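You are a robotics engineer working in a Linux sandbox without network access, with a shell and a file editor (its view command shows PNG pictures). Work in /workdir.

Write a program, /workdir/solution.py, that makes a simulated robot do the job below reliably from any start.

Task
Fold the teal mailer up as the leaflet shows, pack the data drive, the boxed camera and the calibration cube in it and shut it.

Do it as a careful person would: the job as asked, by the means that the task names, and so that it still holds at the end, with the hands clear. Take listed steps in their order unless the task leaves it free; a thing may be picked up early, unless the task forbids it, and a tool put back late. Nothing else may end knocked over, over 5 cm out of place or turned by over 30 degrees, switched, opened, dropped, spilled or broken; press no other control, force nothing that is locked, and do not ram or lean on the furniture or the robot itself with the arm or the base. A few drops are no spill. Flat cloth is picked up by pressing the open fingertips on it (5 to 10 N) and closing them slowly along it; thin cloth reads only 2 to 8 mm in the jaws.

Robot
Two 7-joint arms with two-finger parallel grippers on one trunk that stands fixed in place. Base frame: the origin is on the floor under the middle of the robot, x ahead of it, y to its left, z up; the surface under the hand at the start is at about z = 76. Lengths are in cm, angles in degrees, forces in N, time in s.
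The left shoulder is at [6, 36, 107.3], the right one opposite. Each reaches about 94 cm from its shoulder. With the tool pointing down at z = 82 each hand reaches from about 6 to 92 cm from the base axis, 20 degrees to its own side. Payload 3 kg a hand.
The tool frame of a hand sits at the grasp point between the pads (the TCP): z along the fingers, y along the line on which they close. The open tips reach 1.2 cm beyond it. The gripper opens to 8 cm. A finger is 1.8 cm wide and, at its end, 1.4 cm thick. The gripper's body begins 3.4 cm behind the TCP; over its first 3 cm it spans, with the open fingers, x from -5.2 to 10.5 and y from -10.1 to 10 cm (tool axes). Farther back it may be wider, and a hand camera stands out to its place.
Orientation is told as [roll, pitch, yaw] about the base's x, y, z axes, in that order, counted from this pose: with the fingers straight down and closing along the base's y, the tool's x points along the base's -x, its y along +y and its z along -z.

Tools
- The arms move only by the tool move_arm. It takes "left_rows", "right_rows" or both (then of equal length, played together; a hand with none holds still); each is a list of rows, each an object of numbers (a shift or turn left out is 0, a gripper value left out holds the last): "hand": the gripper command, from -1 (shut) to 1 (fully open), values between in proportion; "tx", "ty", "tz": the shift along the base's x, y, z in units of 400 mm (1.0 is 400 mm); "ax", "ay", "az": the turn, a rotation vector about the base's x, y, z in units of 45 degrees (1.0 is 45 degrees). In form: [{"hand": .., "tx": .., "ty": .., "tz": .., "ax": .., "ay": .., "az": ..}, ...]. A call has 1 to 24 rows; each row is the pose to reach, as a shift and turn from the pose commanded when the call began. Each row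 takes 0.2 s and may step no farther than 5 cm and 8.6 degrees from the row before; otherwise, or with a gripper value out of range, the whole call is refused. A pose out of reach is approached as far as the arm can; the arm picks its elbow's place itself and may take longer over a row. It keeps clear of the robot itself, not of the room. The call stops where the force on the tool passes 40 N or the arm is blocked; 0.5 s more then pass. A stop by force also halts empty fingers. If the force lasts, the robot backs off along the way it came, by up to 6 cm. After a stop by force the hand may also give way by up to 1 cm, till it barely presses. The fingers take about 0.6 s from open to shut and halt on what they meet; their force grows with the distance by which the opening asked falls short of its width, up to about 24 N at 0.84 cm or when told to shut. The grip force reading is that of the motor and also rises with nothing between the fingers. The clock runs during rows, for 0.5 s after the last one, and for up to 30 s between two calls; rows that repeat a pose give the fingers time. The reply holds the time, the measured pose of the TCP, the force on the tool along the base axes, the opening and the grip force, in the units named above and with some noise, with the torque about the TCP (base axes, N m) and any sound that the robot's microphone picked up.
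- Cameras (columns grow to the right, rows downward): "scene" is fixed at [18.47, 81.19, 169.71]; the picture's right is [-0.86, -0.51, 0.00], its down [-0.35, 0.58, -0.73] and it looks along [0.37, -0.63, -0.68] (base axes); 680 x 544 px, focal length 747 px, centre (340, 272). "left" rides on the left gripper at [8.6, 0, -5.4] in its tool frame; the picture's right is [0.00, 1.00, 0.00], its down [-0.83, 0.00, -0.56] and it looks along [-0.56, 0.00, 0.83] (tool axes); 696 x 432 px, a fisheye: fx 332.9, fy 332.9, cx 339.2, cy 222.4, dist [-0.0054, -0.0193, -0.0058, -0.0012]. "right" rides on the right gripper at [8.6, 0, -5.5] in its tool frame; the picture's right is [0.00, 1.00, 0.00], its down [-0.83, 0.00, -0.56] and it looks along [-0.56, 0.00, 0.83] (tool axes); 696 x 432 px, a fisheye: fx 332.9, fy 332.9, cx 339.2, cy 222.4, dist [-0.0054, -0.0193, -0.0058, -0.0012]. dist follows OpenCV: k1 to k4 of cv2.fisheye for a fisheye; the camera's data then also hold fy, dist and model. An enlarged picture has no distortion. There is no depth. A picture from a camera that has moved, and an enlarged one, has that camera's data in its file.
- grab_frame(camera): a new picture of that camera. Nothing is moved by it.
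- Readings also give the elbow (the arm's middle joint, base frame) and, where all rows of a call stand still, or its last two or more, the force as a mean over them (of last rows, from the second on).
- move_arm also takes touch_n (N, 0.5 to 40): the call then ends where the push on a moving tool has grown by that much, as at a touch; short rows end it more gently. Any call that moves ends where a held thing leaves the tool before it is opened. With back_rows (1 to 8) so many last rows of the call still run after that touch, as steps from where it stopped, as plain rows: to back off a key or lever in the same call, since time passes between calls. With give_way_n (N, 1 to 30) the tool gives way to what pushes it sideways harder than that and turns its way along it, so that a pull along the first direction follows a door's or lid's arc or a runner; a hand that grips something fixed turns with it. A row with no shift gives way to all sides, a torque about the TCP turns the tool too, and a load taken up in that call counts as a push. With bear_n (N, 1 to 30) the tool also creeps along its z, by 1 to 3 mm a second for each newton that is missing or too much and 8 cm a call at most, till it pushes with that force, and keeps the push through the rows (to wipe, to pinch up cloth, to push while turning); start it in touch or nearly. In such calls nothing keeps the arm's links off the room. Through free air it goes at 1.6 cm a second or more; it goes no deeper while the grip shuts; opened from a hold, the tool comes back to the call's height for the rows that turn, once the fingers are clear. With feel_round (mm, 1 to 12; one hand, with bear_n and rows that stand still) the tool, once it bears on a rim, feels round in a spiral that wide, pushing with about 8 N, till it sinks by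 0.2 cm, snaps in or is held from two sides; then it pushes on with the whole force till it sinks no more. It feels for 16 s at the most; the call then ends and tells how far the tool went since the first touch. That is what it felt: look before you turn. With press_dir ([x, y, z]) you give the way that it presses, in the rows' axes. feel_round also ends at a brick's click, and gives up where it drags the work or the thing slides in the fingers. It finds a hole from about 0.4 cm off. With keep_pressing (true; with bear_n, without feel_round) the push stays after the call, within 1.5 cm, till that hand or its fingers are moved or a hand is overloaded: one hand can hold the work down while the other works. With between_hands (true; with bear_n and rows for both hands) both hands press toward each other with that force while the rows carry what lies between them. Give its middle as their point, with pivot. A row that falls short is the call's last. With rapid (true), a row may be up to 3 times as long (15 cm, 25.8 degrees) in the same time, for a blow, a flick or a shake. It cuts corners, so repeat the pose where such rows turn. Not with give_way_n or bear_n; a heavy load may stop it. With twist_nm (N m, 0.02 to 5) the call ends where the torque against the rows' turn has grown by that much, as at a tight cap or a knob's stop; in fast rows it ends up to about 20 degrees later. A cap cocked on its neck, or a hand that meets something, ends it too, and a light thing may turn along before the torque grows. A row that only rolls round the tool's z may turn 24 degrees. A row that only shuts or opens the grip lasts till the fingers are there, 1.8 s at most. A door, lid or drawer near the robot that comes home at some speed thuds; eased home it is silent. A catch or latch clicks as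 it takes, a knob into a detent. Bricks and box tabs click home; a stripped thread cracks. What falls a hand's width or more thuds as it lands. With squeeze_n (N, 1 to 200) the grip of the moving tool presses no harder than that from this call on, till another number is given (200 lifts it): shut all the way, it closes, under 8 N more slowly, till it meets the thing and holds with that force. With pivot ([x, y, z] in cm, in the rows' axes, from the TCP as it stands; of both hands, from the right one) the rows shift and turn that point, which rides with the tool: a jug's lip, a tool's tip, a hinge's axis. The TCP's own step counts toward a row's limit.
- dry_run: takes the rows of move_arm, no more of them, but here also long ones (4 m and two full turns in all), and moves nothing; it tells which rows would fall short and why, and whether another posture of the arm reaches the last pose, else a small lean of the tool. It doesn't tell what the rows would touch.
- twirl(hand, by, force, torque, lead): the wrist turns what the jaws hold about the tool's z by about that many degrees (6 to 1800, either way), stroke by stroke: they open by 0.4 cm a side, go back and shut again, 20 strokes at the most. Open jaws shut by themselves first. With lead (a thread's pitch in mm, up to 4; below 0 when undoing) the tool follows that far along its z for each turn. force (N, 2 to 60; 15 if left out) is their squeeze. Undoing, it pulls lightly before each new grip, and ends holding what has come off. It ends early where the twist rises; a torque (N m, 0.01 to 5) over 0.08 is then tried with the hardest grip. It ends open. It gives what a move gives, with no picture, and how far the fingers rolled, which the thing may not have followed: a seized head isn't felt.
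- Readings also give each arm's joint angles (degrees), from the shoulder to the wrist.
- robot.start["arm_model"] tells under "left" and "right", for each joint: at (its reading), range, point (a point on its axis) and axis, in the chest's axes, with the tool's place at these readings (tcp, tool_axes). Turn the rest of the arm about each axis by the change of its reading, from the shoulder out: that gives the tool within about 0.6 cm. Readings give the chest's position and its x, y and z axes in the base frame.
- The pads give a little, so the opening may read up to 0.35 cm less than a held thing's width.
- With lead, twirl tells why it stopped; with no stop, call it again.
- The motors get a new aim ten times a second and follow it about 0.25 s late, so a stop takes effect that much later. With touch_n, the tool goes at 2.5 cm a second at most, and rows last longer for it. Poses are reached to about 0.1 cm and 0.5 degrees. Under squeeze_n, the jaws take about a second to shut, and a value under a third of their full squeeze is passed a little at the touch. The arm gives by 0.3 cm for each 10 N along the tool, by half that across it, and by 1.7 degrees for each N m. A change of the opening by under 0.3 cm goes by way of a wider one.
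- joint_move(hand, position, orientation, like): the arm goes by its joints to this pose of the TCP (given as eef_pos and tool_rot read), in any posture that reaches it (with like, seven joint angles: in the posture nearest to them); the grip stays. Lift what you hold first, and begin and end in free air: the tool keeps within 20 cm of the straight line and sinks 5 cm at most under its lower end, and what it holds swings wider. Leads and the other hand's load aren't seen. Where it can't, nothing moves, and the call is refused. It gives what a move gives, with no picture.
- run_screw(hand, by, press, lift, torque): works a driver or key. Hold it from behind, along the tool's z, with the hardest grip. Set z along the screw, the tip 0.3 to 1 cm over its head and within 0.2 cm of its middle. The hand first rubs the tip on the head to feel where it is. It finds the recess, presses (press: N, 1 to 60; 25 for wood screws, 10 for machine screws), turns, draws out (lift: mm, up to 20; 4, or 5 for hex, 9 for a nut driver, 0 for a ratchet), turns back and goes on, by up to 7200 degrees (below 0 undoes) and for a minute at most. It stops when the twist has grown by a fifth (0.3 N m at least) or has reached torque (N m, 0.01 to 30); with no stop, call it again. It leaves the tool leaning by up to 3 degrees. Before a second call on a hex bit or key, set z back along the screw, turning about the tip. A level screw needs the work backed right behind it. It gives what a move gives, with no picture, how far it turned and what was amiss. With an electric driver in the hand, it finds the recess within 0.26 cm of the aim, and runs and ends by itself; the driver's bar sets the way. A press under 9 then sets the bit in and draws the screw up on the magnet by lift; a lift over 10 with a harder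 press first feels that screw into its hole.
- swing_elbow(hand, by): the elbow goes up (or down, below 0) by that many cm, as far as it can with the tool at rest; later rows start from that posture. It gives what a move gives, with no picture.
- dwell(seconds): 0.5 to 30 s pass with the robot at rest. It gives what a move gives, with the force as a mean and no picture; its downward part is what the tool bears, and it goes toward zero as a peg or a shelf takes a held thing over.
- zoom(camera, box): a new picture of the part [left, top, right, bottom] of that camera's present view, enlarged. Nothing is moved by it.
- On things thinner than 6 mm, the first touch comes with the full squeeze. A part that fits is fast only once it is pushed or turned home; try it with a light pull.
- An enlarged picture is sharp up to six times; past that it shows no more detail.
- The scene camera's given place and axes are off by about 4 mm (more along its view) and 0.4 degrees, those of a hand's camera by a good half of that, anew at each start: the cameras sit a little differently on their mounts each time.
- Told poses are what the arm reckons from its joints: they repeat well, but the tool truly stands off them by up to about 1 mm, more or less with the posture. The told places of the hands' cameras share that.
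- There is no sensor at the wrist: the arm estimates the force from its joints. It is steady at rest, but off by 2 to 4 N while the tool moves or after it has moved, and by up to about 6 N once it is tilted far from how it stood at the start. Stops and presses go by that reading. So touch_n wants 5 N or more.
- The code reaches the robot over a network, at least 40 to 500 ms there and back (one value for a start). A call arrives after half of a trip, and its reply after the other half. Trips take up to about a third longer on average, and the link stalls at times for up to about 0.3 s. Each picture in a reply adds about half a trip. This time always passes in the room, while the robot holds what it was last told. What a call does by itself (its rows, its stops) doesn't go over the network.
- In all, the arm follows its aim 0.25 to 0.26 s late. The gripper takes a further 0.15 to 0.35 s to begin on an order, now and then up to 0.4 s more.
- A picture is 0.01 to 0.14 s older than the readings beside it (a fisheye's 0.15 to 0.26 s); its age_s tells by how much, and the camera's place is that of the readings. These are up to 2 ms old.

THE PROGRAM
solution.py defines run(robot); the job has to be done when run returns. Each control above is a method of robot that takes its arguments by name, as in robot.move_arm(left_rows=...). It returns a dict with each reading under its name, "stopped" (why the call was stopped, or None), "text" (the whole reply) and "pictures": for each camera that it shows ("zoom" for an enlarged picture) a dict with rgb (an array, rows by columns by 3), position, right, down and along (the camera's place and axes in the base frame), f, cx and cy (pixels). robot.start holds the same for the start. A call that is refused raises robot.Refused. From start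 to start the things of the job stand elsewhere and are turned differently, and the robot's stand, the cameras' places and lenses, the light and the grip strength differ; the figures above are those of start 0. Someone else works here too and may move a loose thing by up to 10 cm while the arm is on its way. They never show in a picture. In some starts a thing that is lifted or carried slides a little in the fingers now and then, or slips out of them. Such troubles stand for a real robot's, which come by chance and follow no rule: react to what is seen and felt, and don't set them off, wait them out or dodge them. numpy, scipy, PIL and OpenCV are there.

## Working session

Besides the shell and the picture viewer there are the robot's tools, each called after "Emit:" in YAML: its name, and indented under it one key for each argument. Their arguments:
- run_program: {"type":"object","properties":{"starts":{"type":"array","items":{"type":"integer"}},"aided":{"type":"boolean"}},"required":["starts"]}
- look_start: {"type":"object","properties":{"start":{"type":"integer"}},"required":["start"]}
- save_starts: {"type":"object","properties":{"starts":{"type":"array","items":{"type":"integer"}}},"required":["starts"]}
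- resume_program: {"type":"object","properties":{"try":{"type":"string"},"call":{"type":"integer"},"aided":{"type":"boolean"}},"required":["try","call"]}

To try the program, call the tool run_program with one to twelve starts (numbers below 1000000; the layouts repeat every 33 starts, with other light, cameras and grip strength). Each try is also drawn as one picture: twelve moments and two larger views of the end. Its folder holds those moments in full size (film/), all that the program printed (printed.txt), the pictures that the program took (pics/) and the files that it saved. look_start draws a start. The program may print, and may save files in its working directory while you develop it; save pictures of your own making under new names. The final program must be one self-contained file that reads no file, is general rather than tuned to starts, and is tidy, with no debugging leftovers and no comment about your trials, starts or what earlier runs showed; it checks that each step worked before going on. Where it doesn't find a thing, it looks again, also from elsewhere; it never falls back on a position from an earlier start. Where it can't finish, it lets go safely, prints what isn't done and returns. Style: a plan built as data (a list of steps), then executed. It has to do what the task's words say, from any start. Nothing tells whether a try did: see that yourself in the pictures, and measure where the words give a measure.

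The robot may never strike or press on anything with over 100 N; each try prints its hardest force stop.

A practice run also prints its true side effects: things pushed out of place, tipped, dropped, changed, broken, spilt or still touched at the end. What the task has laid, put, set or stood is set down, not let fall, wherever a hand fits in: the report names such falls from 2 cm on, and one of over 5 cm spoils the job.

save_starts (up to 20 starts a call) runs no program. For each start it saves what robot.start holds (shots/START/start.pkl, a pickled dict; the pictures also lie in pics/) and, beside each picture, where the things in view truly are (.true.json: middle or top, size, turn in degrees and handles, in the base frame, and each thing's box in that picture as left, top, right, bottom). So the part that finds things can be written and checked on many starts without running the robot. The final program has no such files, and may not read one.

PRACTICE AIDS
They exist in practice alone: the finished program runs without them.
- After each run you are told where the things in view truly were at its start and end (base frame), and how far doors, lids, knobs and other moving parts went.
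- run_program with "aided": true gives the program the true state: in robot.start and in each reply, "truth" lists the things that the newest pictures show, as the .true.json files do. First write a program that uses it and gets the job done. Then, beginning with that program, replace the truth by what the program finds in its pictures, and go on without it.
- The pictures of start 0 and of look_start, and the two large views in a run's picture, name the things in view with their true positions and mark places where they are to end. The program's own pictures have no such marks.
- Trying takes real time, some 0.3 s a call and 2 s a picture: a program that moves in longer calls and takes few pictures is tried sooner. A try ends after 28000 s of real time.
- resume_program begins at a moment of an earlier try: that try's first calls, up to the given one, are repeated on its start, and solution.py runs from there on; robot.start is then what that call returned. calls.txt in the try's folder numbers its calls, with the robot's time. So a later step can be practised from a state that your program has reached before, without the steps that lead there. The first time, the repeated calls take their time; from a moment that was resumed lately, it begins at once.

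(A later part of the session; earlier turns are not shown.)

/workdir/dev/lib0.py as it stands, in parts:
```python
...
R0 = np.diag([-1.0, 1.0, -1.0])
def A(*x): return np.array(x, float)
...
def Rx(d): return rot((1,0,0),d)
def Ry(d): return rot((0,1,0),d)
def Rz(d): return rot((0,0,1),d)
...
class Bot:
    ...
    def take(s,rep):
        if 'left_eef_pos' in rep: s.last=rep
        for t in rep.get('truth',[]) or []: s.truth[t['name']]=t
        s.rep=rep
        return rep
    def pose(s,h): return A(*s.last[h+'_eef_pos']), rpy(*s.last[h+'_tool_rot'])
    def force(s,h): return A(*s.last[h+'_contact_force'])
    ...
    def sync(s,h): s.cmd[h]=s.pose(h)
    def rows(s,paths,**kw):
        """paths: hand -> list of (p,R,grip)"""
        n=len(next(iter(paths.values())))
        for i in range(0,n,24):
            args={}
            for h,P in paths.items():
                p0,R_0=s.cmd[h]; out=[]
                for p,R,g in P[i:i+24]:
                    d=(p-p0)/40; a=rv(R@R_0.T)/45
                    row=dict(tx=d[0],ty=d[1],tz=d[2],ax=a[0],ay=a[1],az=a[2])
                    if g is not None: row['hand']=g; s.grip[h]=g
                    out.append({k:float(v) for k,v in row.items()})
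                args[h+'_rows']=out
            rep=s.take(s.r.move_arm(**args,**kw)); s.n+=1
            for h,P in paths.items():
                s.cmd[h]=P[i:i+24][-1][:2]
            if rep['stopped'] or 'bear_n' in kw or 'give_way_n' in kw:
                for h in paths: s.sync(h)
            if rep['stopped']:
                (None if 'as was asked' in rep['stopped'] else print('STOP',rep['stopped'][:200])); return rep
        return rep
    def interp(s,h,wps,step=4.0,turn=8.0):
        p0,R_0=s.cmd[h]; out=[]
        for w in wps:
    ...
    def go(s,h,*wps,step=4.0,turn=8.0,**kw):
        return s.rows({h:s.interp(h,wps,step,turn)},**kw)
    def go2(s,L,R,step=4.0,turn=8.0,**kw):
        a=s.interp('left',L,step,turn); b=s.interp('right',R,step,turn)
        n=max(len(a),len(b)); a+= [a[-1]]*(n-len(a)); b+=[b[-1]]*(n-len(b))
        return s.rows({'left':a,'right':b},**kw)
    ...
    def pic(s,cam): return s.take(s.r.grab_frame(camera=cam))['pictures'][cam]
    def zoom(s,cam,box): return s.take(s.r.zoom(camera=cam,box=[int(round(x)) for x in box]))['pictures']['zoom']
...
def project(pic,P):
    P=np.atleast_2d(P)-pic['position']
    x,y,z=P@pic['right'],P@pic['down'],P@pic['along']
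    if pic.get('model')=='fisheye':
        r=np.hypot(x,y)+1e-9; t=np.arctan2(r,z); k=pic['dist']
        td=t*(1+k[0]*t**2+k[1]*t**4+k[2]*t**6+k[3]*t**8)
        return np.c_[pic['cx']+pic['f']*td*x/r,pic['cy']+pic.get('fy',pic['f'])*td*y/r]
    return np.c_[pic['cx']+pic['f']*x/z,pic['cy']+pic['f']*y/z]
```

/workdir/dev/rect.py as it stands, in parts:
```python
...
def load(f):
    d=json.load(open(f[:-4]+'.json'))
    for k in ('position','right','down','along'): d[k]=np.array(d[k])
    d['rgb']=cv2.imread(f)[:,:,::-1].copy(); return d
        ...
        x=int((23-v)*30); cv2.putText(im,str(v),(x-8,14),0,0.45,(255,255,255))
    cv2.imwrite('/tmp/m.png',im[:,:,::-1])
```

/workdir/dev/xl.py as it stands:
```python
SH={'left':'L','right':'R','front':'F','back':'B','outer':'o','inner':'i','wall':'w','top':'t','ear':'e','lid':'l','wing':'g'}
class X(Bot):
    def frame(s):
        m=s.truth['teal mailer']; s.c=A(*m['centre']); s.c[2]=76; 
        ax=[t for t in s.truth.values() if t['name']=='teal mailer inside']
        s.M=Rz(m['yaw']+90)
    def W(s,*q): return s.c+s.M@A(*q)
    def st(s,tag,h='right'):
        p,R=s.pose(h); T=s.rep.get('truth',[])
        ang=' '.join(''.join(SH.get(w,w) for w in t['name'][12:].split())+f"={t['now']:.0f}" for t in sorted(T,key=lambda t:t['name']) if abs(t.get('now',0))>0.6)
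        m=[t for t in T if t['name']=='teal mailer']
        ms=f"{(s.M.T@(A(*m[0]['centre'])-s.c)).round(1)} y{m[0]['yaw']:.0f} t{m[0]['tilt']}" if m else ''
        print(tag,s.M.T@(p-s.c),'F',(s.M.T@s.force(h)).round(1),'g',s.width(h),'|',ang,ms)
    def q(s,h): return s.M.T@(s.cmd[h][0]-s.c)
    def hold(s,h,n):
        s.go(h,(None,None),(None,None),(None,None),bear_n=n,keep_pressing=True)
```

Emit:
resume_program:
  try: "007_start0"
  call: 6
  aided: true

```text
start 0: the program ran to its end; ended at 107 s after 27 calls; force stops 0; side effects: mailer is still touched; mailer front is still touched; picture: runs/008_start0/film.png
truly, at the start (base frame, cm): teal mailer middle [54.8, 1.2, 76.1], turned -105.0 degrees; data drive middle [54.7, -36.3, 77.3], turned -25.0 degrees; teal mailer inside top [55.1, 1.1, 76.3], turned -105.0 degrees; boxed camera middle [57.4, -29.3, 77.7], turned -18.0 degrees; calibration cube middle [52.2, -42.8, 77.8], turned -9.0 degrees; teal mailer left outer wall middle [58.0, 13.0, 76.1], turned to -0.0 degrees (shut 90.0, open 0.0); teal mailer left back ear middle [65.9, 10.0, 76.1], turned to 0.0 degrees (shut 90.0, open 0.0); teal mailer left wall top middle [58.9, 16.1, 76.1], turned to 0.0 degrees (shut 90.0, open 0.0); teal mailer left inner wall middle [59.7, 19.2, 76.1], turned to 0.0 degrees (shut 90.0, open 0.0); teal mailer left front ear middle [49.7, 14.5, 76.1], turned to -0.0 degrees (shut 90.0, open 0.0); teal mailer back wall middle [63.0, -1.1, 76.1], turned to -0.0 degrees (shut 90.0, open 0.0); teal mailer left lid wing middle [73.9, 6.6, 76.1], turned to 0.0 degrees (shut 90.0, open 0.0); teal mailer front wall middle [46.5, 3.5, 76.1], turned to 0.0 degrees (shut 90.0, open 0.0);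 teal mailer lid middle [71.1, -3.3, 76.1], turned to -0.0 degrees (shut 90.0, open 0.0); post tray middle [54.7, -36.3, 76.6], turned -21.0 degrees; teal mailer right back ear middle [59.8, -12.1, 76.1], turned to 0.0 degrees (shut 90.0, open 0.0)
truly, at the end (base frame, cm): teal mailer middle [54.8, 1.1, 76.2], turned -105.0 degrees; data drive middle [54.7, -36.3, 77.3], turned -25.0 degrees; teal mailer inside top [55.2, 1.0, 76.3], turned -105.0 degrees; boxed camera middle [57.4, -29.3, 77.7], turned -18.0 degrees; teal mailer right front ear middle [43.9, -6.9, 78.0], turned to 46.8 degrees (shut 90.0, open 0.0); teal mailer left front ear middle [49.8, 14.4, 76.2], turned to 0.1 degrees (shut 90.0, open 0.0); teal mailer front wall middle [46.6, 3.4, 76.1], turned to 0.0 degrees (shut 90.0, open 0.0); teal mailer right outer wall middle [51.6, -10.7, 76.2], turned to 0.0 degrees (shut 90.0, open 0.0); teal mailer right wall top middle [50.7, -13.8, 76.2], turned to -0.0 degrees (shut 90.0, open 0.0); teal mailer left outer wall middle [58.1, 12.9, 76.2], turned to 0.0 degrees (shut 90.0, open 0.0); teal mailer right inner wall middle [49.9, -16.9, 76.2], turned to -0.0 degrees (shut 90.0, open 0.0); teal mailer left wall top middle [59.0, 16.0, 76.2], turned to -0.0 degrees (shut 90.0, open 0.0); teal mailer left inner wall middle [59.8, 19.1, 76.2], turned to -0.0 degrees (shut 90.0, open 0.0); teal mailer right back ear middle [59.9, -12.2, 76.2], turned to -0.0 degrees (shut 90.0, open 0.0); teal mailer left back ear middle [66.0, 9.9, 76.2], turned to -0.0 degrees (shut 90.0, open 0.0); teal mailer back wall middle [63.1, -1.2, 76.2], turned to -0.0 degrees (shut 90.0, open 0.0)
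truly, parts that move: teal mailer left outer wall turns from 90 (shut) to 0 (open) degrees: -0 at the start, -0 to -0 on the way, 0 at the end; teal mailer left back ear turns from 90 (shut) to 0 (open) degrees: 0 at the start, 0 to 0 on the way, -0 at the end; teal mailer left wall top turns from 90 (shut) to 0 (open) degrees: 0 at the start, 0 to 0 on the way, -0 at the end; teal mailer left inner wall turns from 90 (shut) to 0 (open) degrees: 0 at the start, 0 to 0 on the way, -0 at the end; teal mailer left front ear turns from 90 (shut) to 0 (open) degrees: -0 at the start, -0 to 0.1 on the way, 0.1 at the end; teal mailer back wall turns from 90 (shut) to 0 (open) degrees: -0 at the start, -0 to -0 on the way, -0 at the end; teal mailer left lid wing turns from 90 (shut) to 0 (open) degrees: 0 at the start, 0 to 0 on the way, 0 at the end; teal mailer front wall turns from 90 (shut) to 0 (open) degrees: 0 at the start, 0 to 0.1 on the way, 0 at the end
p [ -8.46 -15.5    1.27] F [-0.5 -1.1  0.8] g 0.0 |  [0.  0.  0.2] y-105 t0
p [ -8.42 -15.45   1.26] F [-0.6 -1.   0.3] g 0.0 |  [0.  0.  0.2] y-105 t0
p [ -8.47 -15.33   1.25] F [-0.9 -1.1 -0.5] g 0.0 |  [0.  0.  0.2] y-105 t0
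p [ -8.41 -15.25   1.29] F [-0.9 -1.1 -0.6] g 0.0 |  [0.  0.  0.2] y-105 t0
p [ -8.43 -15.17   1.3 ] F [-0.4 -2.9 -0.4] g 0.0 |  [0.  0.  0.2] y-105 t0
p [ -8.44 -15.16   1.3 ] F [ 0.5 -5.6  0.1] g 0.0 |  [0.  0.  0.2] y-105 t0
p [ -8.44 -15.16   1.31] F [ 1.  -9.4  1. ] g 0.0 |  [0.  0.  0.2] y-105 t0
30 [ -8.43 -14.49   3.89] F [ 0.2 -8.8  2.8] g 0.0 | RFe=30 [0.  0.  0.2] y-105 t0
55 [ -8.44 -12.94   5.62] F [-2.3 -6.8  6.8] g 0.0 | RFe=55 [0.  0.  0.2] y-105 t0
90 [-8.41 -9.67  6.56] F [-7.4 -0.6 25.2] g 0.0 | RFe=94 [0.  0.  0.2] y-105 t0
back1 [ -8.43 -10.83   6.48] F [-6.5 -3.6 26.6] g 0.0 | RFe=80 [0.  0.  0.2] y-105 t0
back2 [ -8.42 -12.07   6.06] F [-5.7 -7.3 19.3] g 0.0 | RFe=66 [0.  0.  0.2] y-105 t0
back4 [ -8.28 -14.49   5.36] F [-0.7  0.3 -0.2] g 0.0 | RFe=47 [0.  0.  0.2] y-105 t0
10s [ -8.27 -14.49   5.35] F [-0.9  0.6 -0.1] g 0.0 | RFe=47 [0.  0.  0.2] y-105 t0
to 105 [-8.37 -8.44  6.41] F [-6.6  3.8 25.1] g 0.0 | RFe=105 [0.  0.  0.2] y-105 t0
rel [ -8.34 -13.07   5.52] F [-1.9 -2.8  7.2] g 0.0 | RFe=51 [0.  0.  0.2] y-105 t0
to 120 [-8.28 -7.24  6.22] F [-4.6  8.4 27.9] g 0.0 | RFe=112 [0.  0.  0.2] y-105 t0
rel [ -8.31 -13.     5.36] F [-0.1  1.5  0.7] g 0.0 | RFe=47 [0.  0.  0.2] y-105 t0
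to 140 [-8.33 -6.93  4.08] F [-0.2 -1.6  0.7] g 0.0 | RFe=47 [0.  0.  0.2] y-105 t0
rel [ -8.33 -13.03   5.35] F [0.5 0.9 0. ] g 0.0 | RFe=47 [ 0.  -0.1  0.2] y-105 t0
to 160 [-8.34 -6.16  2.89] F [-0.4 -0.7  0.4] g 0.0 | RFe=47 [ 0.  -0.1  0.2] y-105 t0
rel [ -8.34 -13.04   5.37] F [0.4 0.5 0.3] g 0.0 | RFe=47 [ 0.  -0.1  0.2] y-105 t0
to 175 [-8.31 -5.91  1.82] F [ 0.5 -0.6  1.3] g 0.0 | RFe=47 [ 0.  -0.1  0.2] y-105 t0
rel [ -8.31 -13.     5.37] F [-1.3  1.2  0. ] g 0.0 | RFe=47 [ 0.  -0.1  0.2] y-105 t0
20s [ -8.31 -13.01   5.36] F [-0.8  0.7  0.2] g 0.0 | RFe=47 [ 0.  -0.1  0.2] y-105 t0
pic [ -8.31 -13.01   5.36] F [-0.8  0.7  0.2] g 0.0 | RFe=47 [ 0.  -0.1  0.2] y-105 t0
```

```bash
cd /workdir/dev; tail -3 ../runs/008_start0/calls.txt; cat > e5.py <<'E'
def run(robot):
    b=X(robot); b.c=A(54.8,1.15,76); b.M=Rz(-15.4); W=b.W; M=b.M; st=b.st
    U=-8.4; L=5.2
    ang=lambda: b.truth['teal mailer right front ear']['now']
    def edge(th,up):
        t=math.radians(th); return A(U,-9-L*math.cos(t)-0.15*math.sin(t)-0.9,0.15+L*math.sin(t)-0.15*math.cos(t)+1.2-up)
    def over(th,r=4.0):
        t=math.radians(th); return A(U,-9-r*math.cos(t)-0.15*math.sin(t)-0.9,0.15+r*math.sin(t)-0.15*math.cos(t)+1.2)
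    b.go('right',(W(U,-15,5.5),None))
    for top in (90,110,130,150,170,170):
        a=ang()
        if a<75:
            b.go('right',(W(*(edge(a,1.6)+A(0,-0.7,0))),None),step=1)
            b.go('right',*[(W(*edge(th,1.6-0.4*(th-a)/(90-a))),None) for th in np.linspace(a,90,9)],step=0.7)
        else: b.go('right',(W(*over(90)),None),step=1)
        st('90')
        b.go('right',*[(W(*over(th)),None) for th in range(90,top+1,10)],step=0.7); st(f'to {top}')
        b.go('right',*[(W(*over(th)),None) for th in range(top,89,-10)],(W(*(over(90)+A(0,-5,0))),None),step=0.7); st('rel')
    b.take(robot.dwell(seconds=20)); st('20s')
E
cat lib0.py xl.py e5.py > ../solution.py
```

```text
31 85.2 s move_arm
32 106.0 s dwell
33 106.3 s grab_frame
```

Emit:
resume_program:
  try: "008_start0"
  call: 31
  aided: true

```text
start 0: the program ran to its end; ended at 160 s after 24 calls; force stops 0; side effects: mailer is still touched; mailer front is still touched; picture: runs/009_start0/film.png
truly, at the start (base frame, cm): teal mailer middle [54.8, 1.2, 76.1], turned -105.0 degrees; data drive middle [54.7, -36.3, 77.3], turned -25.0 degrees; teal mailer inside top [55.1, 1.1, 76.3], turned -105.0 degrees; boxed camera middle [57.4, -29.3, 77.7], turned -18.0 degrees; calibration cube middle [52.2, -42.8, 77.8], turned -9.0 degrees; teal mailer left outer wall middle [58.0, 13.0, 76.1], turned to -0.0 degrees (shut 90.0, open 0.0); teal mailer left back ear middle [65.9, 10.0, 76.1], turned to 0.0 degrees (shut 90.0, open 0.0); teal mailer left wall top middle [58.9, 16.1, 76.1], turned to 0.0 degrees (shut 90.0, open 0.0); teal mailer left inner wall middle [59.7, 19.2, 76.1], turned to 0.0 degrees (shut 90.0, open 0.0); teal mailer left front ear middle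 [49.7, 14.5, 76.1], turned to -0.0 degrees (shut 90.0, open 0.0); teal mailer back wall middle [63.0, -1.1, 76.1], turned to -0.0 degrees (shut 90.0, open 0.0); teal mailer left lid wing middle [73.9, 6.6, 76.1], turned to 0.0 degrees (shut 90.0, open 0.0); teal mailer front wall middle [46.5, 3.5, 76.1], turned to 0.0 degrees (shut 90.0, open 0.0); teal mailer lid middle [71.1, -3.3, 76.1], turned to -0.0 degrees (shut 90.0, open 0.0); post tray middle [54.7, -36.3, 76.6], turned -21.0 degrees; teal mailer right back ear middle [59.8, -12.1, 76.1], turned to 0.0 degrees (shut 90.0, open 0.0)
truly, at the end (base frame, cm): teal mailer middle [54.8, 1.1, 76.2], turned -106.0 degrees; teal mailer inside top [55.2, 1.0, 76.3], turned -106.0 degrees; boxed camera middle [57.4, -29.3, 77.7], turned -18.0 degrees; calibration cube middle [52.2, -42.8, 77.8], turned -9.0 degrees; teal mailer left front ear middle [49.8, 14.4, 76.2], turned to 0.1 degrees (shut 90.0, open 0.0); teal mailer front wall middle [46.6, 3.4, 76.1], turned to 0.0 degrees (shut 90.0, open 0.0); teal mailer right front ear middle [44.4, -5.2, 78.6], turned to 93.6 degrees (shut 90.0, open 0.0); teal mailer right wall top middle [50.7, -13.8, 76.2], turned to -0.0 degrees (shut 90.0, open 0.0); teal mailer right outer wall middle [51.6, -10.7, 76.2], turned to 0.0 degrees (shut 90.0, open 0.0); teal mailer left outer wall middle [58.1, 12.9, 76.2], turned to 0.0 degrees (shut 90.0, open 0.0); teal mailer right inner wall middle [49.8, -16.9, 76.2], turned to -0.0 degrees (shut 90.0, open 0.0); teal mailer left wall top middle [59.0, 16.0, 76.2], turned to -0.0 degrees (shut 90.0, open 0.0); teal mailer left inner wall middle [59.8, 19.1, 76.2], turned to -0.0 degrees (shut 90.0, open 0.0); teal mailer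 left back ear middle [66.0, 9.9, 76.2], turned to 0.0 degrees (shut 90.0, open 0.0); teal mailer back wall middle [63.1, -1.2, 76.2], turned to -0.0 degrees (shut 90.0, open 0.0); teal mailer right back ear middle [59.9, -12.2, 76.2], turned to -0.0 degrees (shut 90.0, open 0.0)
truly, parts that move: teal mailer left outer wall turns from 90 (shut) to 0 (open) degrees: -0 at the start, -0 to -0 on the way, 0 at the end; teal mailer left back ear turns from 90 (shut) to 0 (open) degrees: 0 at the start, 0 to 0 on the way, 0 at the end; teal mailer left wall top turns from 90 (shut) to 0 (open) degrees: 0 at the start, 0 to 0 on the way, -0 at the end; teal mailer left inner wall turns from 90 (shut) to 0 (open) degrees: 0 at the start, 0 to 0 on the way, -0 at the end; teal mailer left front ear turns from 90 (shut) to 0 (open) degrees: -0 at the start, -0 to 0.1 on the way, 0.1 at the end; teal mailer back wall turns from 90 (shut) to 0 (open) degrees: -0 at the start, -0 to -0 on the way, -0 at the end; teal mailer left lid wing turns from 90 (shut) to 0 (open) degrees: 0 at the start, 0 to 0 on the way, 0 at the end; teal mailer front wall turns from 90 (shut) to 0 (open) degrees: 0 at the start, 0 to 0.1 on the way, 0 at the end
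90 [ -8.4  -10.16   5.32] F [-0.5 -0.9 -0.1] g 0.0 | RFe=89 [ 0.  -0.   0.2] y-105 t0
to 90 [ -8.4  -10.16   5.33] F [-0.7 -0.7 -0.2] g 0.0 | RFe=89 [ 0.  -0.   0.2] y-105 t0
rel [ -8.45 -15.1    5.35] F [-0.8  0.3 -0.8] g 0.0 | RFe=59 [ 0.  -0.   0.2] y-105 t0
90 [ -8.38 -10.11   5.34] F [-0.1 -1.9 -0.1] g 0.0 | RFe=90 [ 0.  -0.   0.2] y-105 t0
to 110 [-8.45 -8.73  5.16] F [-0.6 -2.7  0.2] g 0.0 | RFe=109 [ 0.  -0.   0.2] y-105 t0
rel [ -8.39 -15.1    5.33] F [-1.   0.9 -0.1] g 0.0 | RFe=60 [ 0.  -0.   0.2] y-105 t0
90 [ -8.41 -10.05   5.34] F [-0.1 -1.7  0. ] g 0.0 | RFe=90 [ 0.  -0.   0.2] y-105 t0
to 130 [-8.43 -7.5   4.51] F [-0.8 -1.7  0.8] g 0.0 | RFe=129 [ 0.  -0.   0.2] y-105 t0
rel [ -8.41 -15.07   5.31] F [-0.3  0.4 -0.5] g 0.0 | RFe=67 [ 0.  -0.   0.2] y-105 t0
90 [ -8.43 -10.05   5.29] F [ 0.4 -1.8 -0.6] g 0.0 | RFe=90 [ 0.  -0.   0.2] y-105 t0
to 150 [-8.37 -6.59  3.49] F [-1.  -1.2  2. ] g 0.0 | RFe=150 [ 0.  -0.   0.2] y-105 t0
rel [ -8.41 -15.11   5.34] F [-0.9  0.7 -0.4] g 0.0 | RFe=78 [ 0.  -0.   0.2] y-105 t0
90 [ -8.4  -10.05   5.33] F [-0.6 -1.6  0.9] g 0.0 | RFe=90 [ 0.  -0.   0.2] y-105 t0
to 170 [-8.4  -6.02  2.15] F [ 0.7 -1.1  2.3] g 0.0 | RFe=171 [ 0.  -0.   0.2] y-105 t0
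rel [ -8.38 -15.07   5.34] F [-1.   0.  -0.5] g 0.0 | RFe=89 [ 0.  -0.   0.2] y-105 t0
90 [ -8.45 -10.08   5.35] F [-0.8 -0.9  0.8] g 0.0 | RFe=90 [ 0.  -0.   0.2] y-105 t0
to 170 [-8.43 -5.99  2.19] F [-1.5  0.4  1.4] g 0.0 | RFe=170 [ 0.  -0.   0.2] y-105 t0
rel [ -8.37 -15.05   5.33] F [-0.2  1.1 -0.1] g 0.0 | RFe=94 [ 0.  -0.   0.2] y-105 t0
20s [ -8.39 -15.08   5.34] F [-0.9  0.3  0. ] g 0.0 | RFe=94 [ 0.  -0.   0.2] y-106 t0
```

```bash
cd /workdir/dev; python3 -c "import mujoco" ; cat > e6.py <<'E'
def run(robot):
    b=X(robot); b.c=A(54.8,1.15,76); b.M=Rz(-15.4); W=b.W; M=b.M; st=b.st
    U=-8.4; L=5.2
    ang=lambda: b.truth['teal mailer right front ear']['now']
    def edge(th,up):
        t=math.radians(th); return A(U,-9-L*math.cos(t)-0.15*math.sin(t)-0.9,0.15+L*math.sin(t)-0.15*math.cos(t)+1.2-up)
    def over(th,r=4.0,s=1):
        t=math.radians(th); return A(U,-9-r*math.cos(t)-s*(0.15*math.sin(t)+0.9),0.15+r*math.sin(t)-s*0.15*math.cos(t)+1.2)
    b.go('right',(W(U,-15,5.5),None))
    for top,dw,pr in ((130,0,0),(130,3,0),(130,20,0),(150,10,0),(180,0,0),(180,5,1)):
        a=ang()
        if a<75:
            b.go('right',(W(*(edge(a,1.6)+A(0,-0.7,0))),None),step=1)
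            b.go('right',*[(W(*edge(th,1.6-0.4*(th-a)/(90-a))),None) for th in np.linspace(a,90,9)],step=0.7)
        else: b.go('right',(W(*over(90)),None),step=1)
        b.go('right',*[(W(*over(th)),None) for th in range(90,min(top,175)+1,5)],step=0.7)
        if top==180: b.go('right',(W(U,-5.9,1.8),None))
        if pr: b.go('right',(W(U,-7.5,2.8),None));b.go('right',(None,None),(None,None),bear_n=20)
        if dw: b.take(robot.dwell(seconds=dw))
        st(f'to {top} {dw}')
        b.go('right',*[(W(*over(th)),None) for th in range(min(top,170),89,-10)],(W(*(over(90)+A(0,-5,0))),None),step=0.7); st('rel')
    # bend back from the inside
    for low in (80,65,45):
        b.go('right',(W(U,b.q('right')[1],9),None),(W(U,-4.5,9),None),(W(U,-4.5,5.0),None))
        b.go('right',*[(W(*over(th,3.8,-1)),None) for th in range(110,low-1,-5)],step=0.7); st(f'back to {low}')
        b.go('right',*[(W(*over(th,3.8,-1)),None) for th in range(low,111,10)],(W(U,-4.5,5.0),None),step=0.7); st('rel')
E
cat lib0.py xl.py e6.py > ../solution.py
```

```text
(no output)
```

Emit:
resume_program:
  try: "008_start0"
  call: 31
  aided: true

```text
start 0: the program ran to its end; ended at 209 s after 38 calls; force stops 1, the hardest at 40 N; side effects: mailer front is still touched; picture: runs/010_start0/film.png
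truly, at the start (base frame, cm): teal mailer middle [54.8, 1.2, 76.1], turned -105.0 degrees; data drive middle [54.7, -36.3, 77.3], turned -25.0 degrees; teal mailer inside top [55.1, 1.1, 76.3], turned -105.0 degrees; boxed camera middle [57.4, -29.3, 77.7], turned -18.0 degrees; calibration cube middle [52.2, -42.8, 77.8], turned -9.0 degrees; teal mailer left outer wall middle [58.0, 13.0, 76.1], turned to -0.0 degrees (shut 90.0, open 0.0); teal mailer left back ear middle [65.9, 10.0, 76.1], turned to 0.0 degrees (shut 90.0, open 0.0); teal mailer left wall top middle [58.9, 16.1, 76.1], turned to 0.0 degrees (shut 90.0, open 0.0); teal mailer left inner wall middle [59.7, 19.2, 76.1], turned to 0.0 degrees (shut 90.0, open 0.0); teal mailer left front ear middle [49.7, 14.5, 76.1], turned to -0.0 degrees (shut 90.0, open 0.0); teal mailer back wall middle [63.0, -1.1, 76.1], turned to -0.0 degrees (shut 90.0, open 0.0); teal mailer left lid wing middle [73.9, 6.6, 76.1], turned to 0.0 degrees (shut 90.0, open 0.0); teal mailer front wall middle [46.5, 3.5, 76.1], turned to 0.0 degrees (shut 90.0, open 0.0); teal mailer lid middle [71.1, -3.3, 76.1], turned to -0.0 degrees (shut 90.0, open 0.0); post tray middle [54.7, -36.3, 76.6], turned -21.0 degrees; teal mailer right back ear middle [59.8, -12.1, 76.1], turned to 0.0 degrees (shut 90.0, open 0.0)
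truly, at the end (base frame, cm): teal mailer middle [55.0, 1.1, 76.2], turned -106.0 degrees; data drive middle [54.7, -36.3, 77.3], turned -25.0 degrees; teal mailer inside top [55.4, 1.0, 76.3], turned -106.0 degrees; boxed camera middle [57.4, -29.3, 77.7], turned -18.0 degrees; calibration cube middle [52.2, -42.8, 77.8], turned -9.0 degrees; teal mailer left front ear middle [50.1, 14.5, 76.2], turned to 0.1 degrees (shut 90.0, open 0.0); teal mailer front wall middle [46.8, 3.5, 76.1], turned to 0.0 degrees (shut 90.0, open 0.0); teal mailer right front ear middle [44.6, -4.7, 78.6], turned to 103.4 degrees (shut 90.0, open 0.0); teal mailer left outer wall middle [58.4, 12.9, 76.2], turned to 0.0 degrees (shut 90.0, open 0.0); teal mailer left wall top middle [59.3, 16.0, 76.2], turned to -0.0 degrees (shut 90.0, open 0.0); teal mailer right outer wall middle [51.7, -10.7, 76.2], turned to 0.0 degrees (shut 90.0, open 0.0); teal mailer left inner wall middle [60.1, 19.1, 76.2], turned to -0.0 degrees (shut 90.0, open 0.0); teal mailer right wall top middle [50.8, -13.8, 76.2], turned to -0.0 degrees (shut 90.0, open 0.0); teal mailer left back ear middle [66.3, 9.9, 76.2], turned to 0.0 degrees (shut 90.0, open 0.0); teal mailer back wall middle [63.3, -1.2, 76.2], turned to -0.0 degrees (shut 90.0, open 0.0); teal mailer right inner wall middle [49.9, -16.8, 76.2], turned to -0.0 degrees (shut 90.0, open 0.0)
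truly, parts that move: teal mailer left outer wall turns from 90 (shut) to 0 (open) degrees: -0 at the start, -0 to -0 on the way, 0 at the end; teal mailer left back ear turns from 90 (shut) to 0 (open) degrees: 0 at the start, 0 to 0 on the way, 0 at the end; teal mailer left wall top turns from 90 (shut) to 0 (open) degrees: 0 at the start, 0 to 0 on the way, -0 at the end; teal mailer left inner wall turns from 90 (shut) to 0 (open) degrees: 0 at the start, 0 to 0 on the way, -0 at the end; teal mailer left front ear turns from 90 (shut) to 0 (open) degrees: -0 at the start, -0 to 0.1 on the way, 0.1 at the end; teal mailer back wall turns from 90 (shut) to 0 (open) degrees: -0 at the start, -0 to -0 on the way, -0 at the end; teal mailer left lid wing turns from 90 (shut) to 0 (open) degrees: 0 at the start, 0 to 0 on the way, 0 at the end; teal mailer front wall turns from 90 (shut) to 0 (open) degrees: 0 at the start, 0 to 0 on the way, 0 at the end
to 130 0 [-8.46 -7.44  4.5 ] F [ 0.3 -1.6  0.8] g 0.0 | RFe=130 [ 0.  -0.   0.2] y-105 t0
rel [ -8.44 -15.04   5.32] F [-1.1  0.6  0.8] g 0.0 | RFe=67 [ 0.  -0.   0.2] y-105 t0
to 130 3 [-8.48 -7.49  4.48] F [ 0.5 -1.3  0.7] g 0.0 | RFe=130 [ 0.  -0.   0.2] y-105 t0
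rel [ -8.45 -15.04   5.39] F [-0.8 -0.3 -0.5] g 0.0 | RFe=75 [ 0.  -0.   0.2] y-105 t0
to 130 20 [-8.39 -7.48  4.47] F [-1.5 -1.3  1. ] g 0.0 | RFe=130 [ 0.  -0.   0.2] y-105 t0
rel [ -8.44 -15.05   5.32] F [-0.1  1.   1.3] g 0.0 | RFe=77 [ 0.  -0.   0.2] y-105 t0
to 150 10 [-8.44 -6.57  3.48] F [-1.2 -0.9  1.7] g 0.0 | RFe=150 [ 0.  -0.   0.2] y-105 t0
rel [ -8.41 -15.07   5.31] F [-0.3  1.4 -0.1] g 0.0 | RFe=90 [ 0.  -0.   0.2] y-105 t0
to 180 0 [-8.4  -6.02  2.05] F [-3.3 -5.6  9.3] g 0.0 | RFe=172 [ 0.  -0.   0.2] y-106 t0
rel [ -8.39 -15.09   5.32] F [-1.4  0.7 -0.5] g 0.0 | RFe=98 [ 0.  -0.   0.2] y-106 t0
to 180 5 [-8.46 -7.53  1.86] F [-0.5  0.5  4.8] g 0.0 | RFe=172 [ 0.  -0.   0.2] y-106 t0
STOP stopped in row 4 (right hand): the force on the tool passed its limit at 40 N (the readings are from after the stop); the commanded pose is now the measured one
rel [-8.4  -6.67  2.01] F [-0.1 -0.8  0.3] g 0.3 | RFe=172 [ 0.  -0.   0.1] y-105 t0
back to 80 [-8.34 -9.36  9.05] F [-1.   1.2 -0.3] g 0.0 | RFe=104 [0.1 0.1 0.2] y-106 t0
rel [-8.37 -5.21  8.95] F [-1.2 -1.2  0.8] g 0.0 | RFe=104 [0.1 0.1 0.2] y-106 t0
back to 65 [ -8.33 -10.25   8.82] F [-1.5  1.7 -0.1] g 0.0 | RFe=104 [0.2 0.  0.2] y-106 t0
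rel [-8.34 -5.24  8.96] F [-0.8 -1.1  0.4] g 0.0 | RFe=104 [0.2 0.  0.2] y-106 t0
back to 45 [ -8.35 -11.41   8.09] F [0.4 1.8 1.4] g 0.0 | RFe=103 [0.2 0.  0.2] y-106 t0
rel [-8.31 -5.23  8.91] F [-0.7 -1.1  0.1] g 0.0 | RFe=103 [0.2 0.  0.2] y-106 t0
```

```bash
cd /workdir/dev; cat > e7.py <<'E'
def run(robot):
    b=X(robot)
    for cam,oth,sg in (('left','right',1),('right','left',-1)):
        Rc=Rx(-90*sg)@Rz(-90*sg)@Ry(34)@R0
        Rc=Rx(-56*sg)@Rz(-90*sg)@R0
        pc=A(55,sg*22,103); po=A(55,-sg*16,98)
        T={cam:[(pc,Rx(-80*sg)@R0)],oth:[(po,R0,-1)]}
        b.go2([(A(55,25,105),R0)],[(A(55,-25,105),R0)])
        b.go2(T['left'],T['right'])
        for yaw in (0,90*sg):
            b.go(oth,(None,Rz(yaw)@R0))
            p=b.pic(cam); q=project(p,b.pose(oth)[0]+A(0,0,10))[0]
            z=b.zoom(cam,[q[0]-130,q[1]-130,q[0]+130,q[1]+130])
            pickle.dump((z,b.pose(oth),b.last[oth+'_joint angles']),open(f'hand_{oth}_{abs(yaw)}.pkl','wb'))
E
cat lib0.py xl.py e7.py > ../solution.py
```

```text
(no output)
```

Emit:
run_program:
  starts: [0]

```text
start 0: the program crashed; ended at 8 s after 5 calls; force stops 0; side effects: none; picture: runs/011_start0/film.png
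truly, at the start (base frame, cm): teal mailer middle [54.8, 1.2, 76.1], turned -105.0 degrees; data drive middle [54.7, -36.3, 77.3], turned -25.0 degrees; teal mailer inside top [55.1, 1.1, 76.3], turned -105.0 degrees; boxed camera middle [57.4, -29.3, 77.7], turned -18.0 degrees; calibration cube middle [52.2, -42.8, 77.8], turned -9.0 degrees; teal mailer left outer wall middle [58.0, 13.0, 76.1], turned to -0.0 degrees (shut 90.0, open 0.0); teal mailer left back ear middle [65.9, 10.0, 76.1], turned to 0.0 degrees (shut 90.0, open 0.0); teal mailer left wall top middle [58.9, 16.1, 76.1], turned to 0.0 degrees (shut 90.0, open 0.0); teal mailer left inner wall middle [59.7, 19.2, 76.1], turned to 0.0 degrees (shut 90.0, open 0.0); teal mailer left front ear middle [49.7, 14.5, 76.1], turned to -0.0 degrees (shut 90.0, open 0.0); teal mailer back wall middle [63.0, -1.1, 76.1], turned to -0.0 degrees (shut 90.0, open 0.0); teal mailer left lid wing middle [73.9, 6.6, 76.1], turned to 0.0 degrees (shut 90.0, open 0.0); teal mailer front wall middle [46.5, 3.5, 76.1], turned to 0.0 degrees (shut 90.0, open 0.0); teal mailer lid middle [71.1, -3.3, 76.1], turned to -0.0 degrees (shut 90.0, open 0.0); post tray middle [54.7, -36.3, 76.6], turned -21.0 degrees; teal mailer right back ear middle [59.8, -12.1, 76.1], turned to 0.0 degrees (shut 90.0, open 0.0)
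truly, at the end (base frame, cm): teal mailer middle [54.8, 1.2, 76.1], turned -105.0 degrees; data drive middle [54.7, -36.3, 77.3], turned -25.0 degrees; teal mailer inside top [55.1, 1.1, 76.3], turned -105.0 degrees; boxed camera middle [57.4, -29.3, 77.7], turned -18.0 degrees; calibration cube middle [52.2, -42.8, 77.8], turned -9.0 degrees; teal mailer right wall top middle [50.6, -13.7, 76.1], turned to 0.0 degrees (shut 90.0, open 0.0); teal mailer right inner wall middle [49.8, -16.8, 76.1], turned to 0.0 degrees (shut 90.0, open 0.0); teal mailer right back ear middle [59.8, -12.1, 76.1], turned to 0.0 degrees (shut 90.0, open 0.0); teal mailer right outer wall middle [51.5, -10.6, 76.1], turned to -0.0 degrees (shut 90.0, open 0.0); teal mailer right lid wing middle [68.4, -13.3, 76.1], turned to 0.0 degrees (shut 90.0, open 0.0); teal mailer right front ear middle [43.6, -7.6, 76.1], turned to -0.0 degrees (shut 90.0, open 0.0); teal mailer left inner wall middle [59.7, 19.2, 76.1], turned to 0.0 degrees (shut 90.0, open 0.0); teal mailer back wall middle [63.0, -1.1, 76.1], turned to -0.0 degrees (shut 90.0, open 0.0); teal mailer left wall top middle [58.9, 16.1, 76.1], turned to 0.0 degrees (shut 90.0, open 0.0); teal mailer left front ear middle [49.7, 14.5, 76.1], turned to -0.0 degrees (shut 90.0, open 0.0); teal mailer left outer wall middle [58.0, 13.0, 76.1], turned to -0.0 degrees (shut 90.0, open 0.0)
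truly, parts that move: teal mailer left outer wall turns from 90 (shut) to 0 (open) degrees: -0 at the start, -0 to -0 on the way, -0 at the end; teal mailer left back ear turns from 90 (shut) to 0 (open) degrees: 0 at the start, 0 to 0 on the way, 0 at the end; teal mailer left wall top turns from 90 (shut) to 0 (open) degrees: 0 at the start, 0 to 0 on the way, 0 at the end; teal mailer left inner wall turns from 90 (shut) to 0 (open) degrees: 0 at the start, 0 to 0 on the way, 0 at the end; teal mailer left front ear turns from 90 (shut) to 0 (open) degrees: -0 at the start, -0 to -0 on the way, -0 at the end; teal mailer back wall turns from 90 (shut) to 0 (open) degrees: -0 at the start, -0 to -0 on the way, -0 at the end; teal mailer left lid wing turns from 90 (shut) to 0 (open) degrees: 0 at the start, 0 to 0 on the way, 0 at the end; teal mailer front wall turns from 90 (shut) to 0 (open) degrees: 0 at the start, 0 to 0 on the way, 0 at the end
Traceback (most recent call last):
  File "solution.py", line 110, in run
    z=b.zoom(cam,[q[0]-130,q[1]-130,q[0]+130,q[1]+130])
  File "solution.py", line 71, in zoom
    def zoom(s,cam,box): return s.take(s.r.zoom(camera=cam,box=[int(round(x)) for x in box]))['pictures']['zoom']
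                                       ~~~~~~~~^^^^^^^^^^^^^^^^^^^^^^^^^^^^^^^^^^^^^^^^^^^^^
Refused: -35 is not a number from 0 to 432
```

```bash
cd /workdir/dev; python3 - <<'E'
s=open('lib0.py').read()
s=s.replace("box=[int(round(x)) for x in box]","box=[int(round(min(max(x,0),m))) for x,m in zip(box,((680,544) if cam=='scene' else (696,432))*2)]")
s=s.replace("""            if rep['stopped']:
""","""            for h in paths:
                if not rep['stopped'] and np.linalg.norm(s.pose(h)[0]-s.cmd[h][0])>0.7:
                    print('OFF',h,s.pose(h)[0]-s.cmd[h][0],[l for l in rep['text'].split('\\n') if not l.startswith(('left_','right_','chest','time'))]); s.sync(h)
            if rep['stopped']:
""")
open('lib0.py','w').write(s)
E
sed -i 's/pc=A(55,sg\*22,103)/pc=A(60,sg*22,107)/; s/Rx(-80\*sg)@R0)\]/Rx(-85*sg)@Ry(25)@R0)]/' e7.py; cat lib0.py xl.py e7.py > ../solution.py
```

```text
(no output)
```

Emit:
run_program:
  starts: [0]
  aided: true

```text
start 0: the program ran to its end; ended at 24 s after 16 calls; force stops 0; side effects: none; picture: runs/012_start0/film.png
truly, at the start (base frame, cm): teal mailer middle [54.8, 1.2, 76.1], turned -105.0 degrees; data drive middle [54.7, -36.3, 77.3], turned -25.0 degrees; teal mailer inside top [55.1, 1.1, 76.3], turned -105.0 degrees; boxed camera middle [57.4, -29.3, 77.7], turned -18.0 degrees; calibration cube middle [52.2, -42.8, 77.8], turned -9.0 degrees; teal mailer left outer wall middle [58.0, 13.0, 76.1], turned to -0.0 degrees (shut 90.0, open 0.0); teal mailer left back ear middle [65.9, 10.0, 76.1], turned to 0.0 degrees (shut 90.0, open 0.0); teal mailer left wall top middle [58.9, 16.1, 76.1], turned to 0.0 degrees (shut 90.0, open 0.0); teal mailer left inner wall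 middle [59.7, 19.2, 76.1], turned to 0.0 degrees (shut 90.0, open 0.0); teal mailer left front ear middle [49.7, 14.5, 76.1], turned to -0.0 degrees (shut 90.0, open 0.0); teal mailer back wall middle [63.0, -1.1, 76.1], turned to -0.0 degrees (shut 90.0, open 0.0); teal mailer left lid wing middle [73.9, 6.6, 76.1], turned to 0.0 degrees (shut 90.0, open 0.0); teal mailer front wall middle [46.5, 3.5, 76.1], turned to 0.0 degrees (shut 90.0, open 0.0); teal mailer lid middle [71.1, -3.3, 76.1], turned to -0.0 degrees (shut 90.0, open 0.0); post tray middle [54.7, -36.3, 76.6], turned -21.0 degrees; teal mailer right back ear middle [59.8, -12.1, 76.1], turned to 0.0 degrees (shut 90.0, open 0.0)
truly, at the end (base frame, cm): teal mailer middle [54.8, 1.2, 76.1], turned -105.0 degrees; data drive middle [54.7, -36.3, 77.3], turned -25.0 degrees; teal mailer inside top [55.1, 1.1, 76.3], turned -105.0 degrees; boxed camera middle [57.4, -29.3, 77.7], turned -18.0 degrees; calibration cube middle [52.2, -42.8, 77.8], turned -9.0 degrees; teal mailer left wall top middle [58.9, 16.1, 76.1], turned to 0.0 degrees (shut 90.0, open 0.0); teal mailer left outer wall middle [58.0, 13.0, 76.1], turned to -0.0 degrees (shut 90.0, open 0.0); teal mailer left front ear middle [49.7, 14.5, 76.1], turned to -0.0 degrees (shut 90.0, open 0.0); teal mailer left inner wall middle [59.7, 19.2, 76.1], turned to 0.0 degrees (shut 90.0, open 0.0); teal mailer left back ear middle [65.9, 10.0, 76.1], turned to 0.0 degrees (shut 90.0, open 0.0); teal mailer front wall middle [46.5, 3.5, 76.1], turned to 0.0 degrees (shut 90.0, open 0.0); teal mailer back wall middle [63.0, -1.1, 76.1], turned to -0.0 degrees (shut 90.0, open 0.0); teal mailer left lid wing middle [73.9, 6.6, 76.1], turned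 to 0.0 degrees (shut 90.0, open 0.0); teal mailer right back ear middle [59.8, -12.1, 76.1], turned to 0.0 degrees (shut 90.0, open 0.0); teal mailer right inner wall middle [49.8, -16.8, 76.1], turned to 0.0 degrees (shut 90.0, open 0.0); teal mailer right lid wing middle [68.4, -13.3, 76.1], turned to 0.0 degrees (shut 90.0, open 0.0)
truly, parts that move: teal mailer left outer wall turns from 90 (shut) to 0 (open) degrees: -0 at the start, -0 to -0 on the way, -0 at the end; teal mailer left back ear turns from 90 (shut) to 0 (open) degrees: 0 at the start, 0 to 0 on the way, 0 at the end; teal mailer left wall top turns from 90 (shut) to 0 (open) degrees: 0 at the start, 0 to 0 on the way, 0 at the end; teal mailer left inner wall turns from 90 (shut) to 0 (open) degrees: 0 at the start, 0 to 0 on the way, 0 at the end; teal mailer left front ear turns from 90 (shut) to 0 (open) degrees: -0 at the start, -0 to -0 on the way, -0 at the end; teal mailer back wall turns from 90 (shut) to 0 (open) degrees: -0 at the start, -0 to -0 on the way, -0 at the end; teal mailer left lid wing turns from 90 (shut) to 0 (open) degrees: 0 at the start, 0 to 0 on the way, 0 at the end; teal mailer front wall turns from 90 (shut) to 0 (open) degrees: 0 at the start, 0 to 0 on the way, 0 at the end
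```

```bash
cd /workdir/dev; ls ../runs/012_start0/; cat > /tmp/b.py <<'E'
import sys; sys.path.insert(0,'/workdir/dev')
from lib0 import *
out=[]
for h,sg in (('right',1),('left',-1)):
  for y in (0,90):
    z,(p,R),q=pickle.load(open(f'/workdir/runs/012_start0/hand_{h}_{y}.pkl','rb'))
    ax=R[:,0] if y==0 else R[:,1]
    res=14
    a=np.arange(-14,14,1/res); d=np.arange(30,-3,-1/res)
    D,Aa=np.meshgrid(d,a,indexing='ij')
    P=p+Aa.ravel()[:,None]*ax-D.ravel()[:,None]*R[:,2]
    m=project(z,P).astype(np.float32).reshape(D.shape+(2,))
    im=cv2.remap(z['rgb'],m[...,0],m[...,1],cv2.INTER_CUBIC)
    for i in range(-14,15,2):
        cv2.putText(im,str(i),(int((i+14)*res)-6,458),0,0.35,(255,255,0))
        for j in range(-2,30,2): cv2.circle(im,(int((i+14)*res),int((30-j)*res)),1,(255,0,0),-1)
    for j in range(-2,30,2): cv2.putText(im,str(j),(0,int((30-j)*res)+4),0,0.35,(255,255,0))
    out.append(im); print(h,y,q,z['position']-p)
cv2.imwrite('/tmp/m.png',np.hstack(out)[:,:,::-1])
E
python3 /tmp/b.py
```

```text
calls.txt
film
film.png
hand_left_0.pkl
hand_left_90.pkl
hand_right_0.pkl
hand_right_90.pkl
pics
printed.txt
solution.py
right 0 [10.5, 3.4, 11.8, 128.8, -1.0, 47.7, 22.8] [-0.53 46.52  9.69]
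right 90 [7.8, 3.6, 14.5, 128.5, -1.0, 48.1, -67.4] [-0.57 46.53  9.69]
left 0 [16.4, 3.4, 5.9, 128.9, -0.4, 47.6, 22.7] [ -0.32 -46.58   9.77]
left 90 [13.5, 3.4, 8.8, 128.8, -0.8, 47.8, -67.2] [ -0.35 -46.57   9.75]
```

View /tmp/m.png

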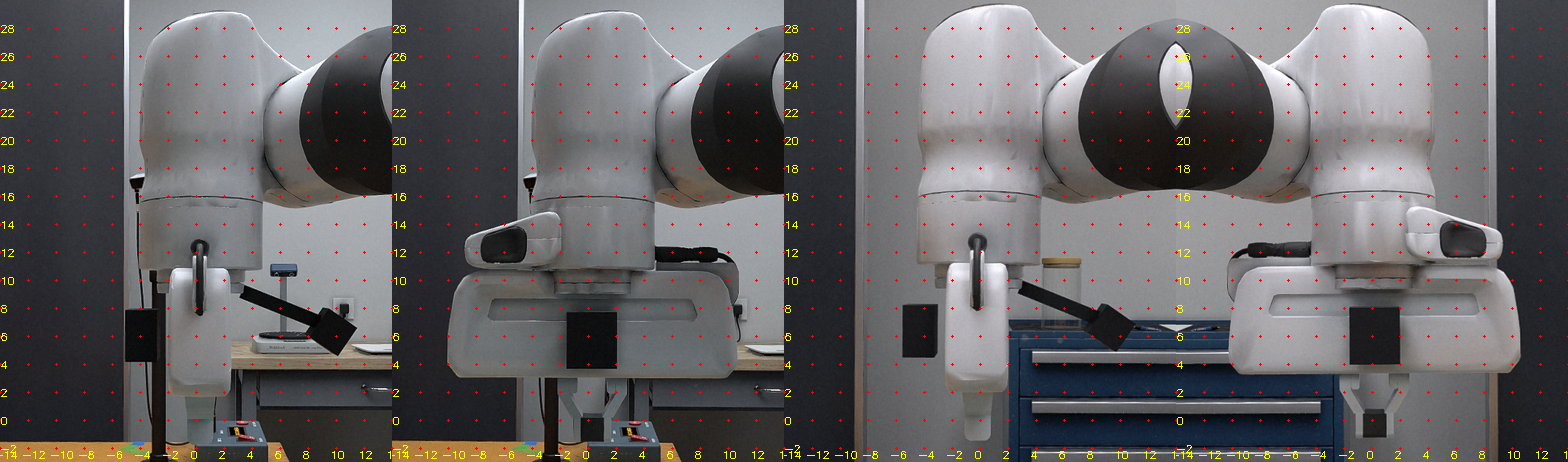

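```bash
cd /workdir/dev; cat > e8.py <<'E'
def run(robot):
    b=X(robot); b.frame(); b.M=b.M@Rz(-0.4); W=b.W; M=b.M; st=b.st
    b.go2([(W(0,5,15),M@R0,0.5)],[(W(-8,-22,20),M@Rx(10)@Rz(90)@R0,-1)])
    b.go('left',(W(0,5,3),None))
    b.go('left',(W(0,5,0.5),None),step=0.5,touch_n=8); b.hold('left',8); st('hold','left')
    q=b.q('left'); p=W(*q)
    b.go('left',(A(45.0,p[1]+2,p[2]),R0),step=1,turn=2,bear_n=8); st('slid','left')
    b.hold('left',20)
    b.frame(); W=b.W; M=b.M; print(b.c)
    b.go('right',(W(-10.5,-7,4),None))
    for th in (10,20,40,60,80):
        t=math.radians(th)
        b.go('right',(W(-5.65-4.5*math.cos(t)-1.4*min(1,th/30),-7,1.5-4.5*math.sin(t)),None),step=0.5); st(f'down {th}')
        if np.linalg.norm(b.force('right'))>12: break
    b.take(robot.dwell(seconds=5))
    b.go('right',(W(-12.5,-7,b.q('right')[2]),None),(W(-12.5,-7,8),None),step=1); st('rel')
    b.go('left',(b.cmd['left'][0]+A(0,0,10),None)); st('up')
E
cat lib0.py xl.py e8.py > ../solution.py
```

```text
(no output)
```

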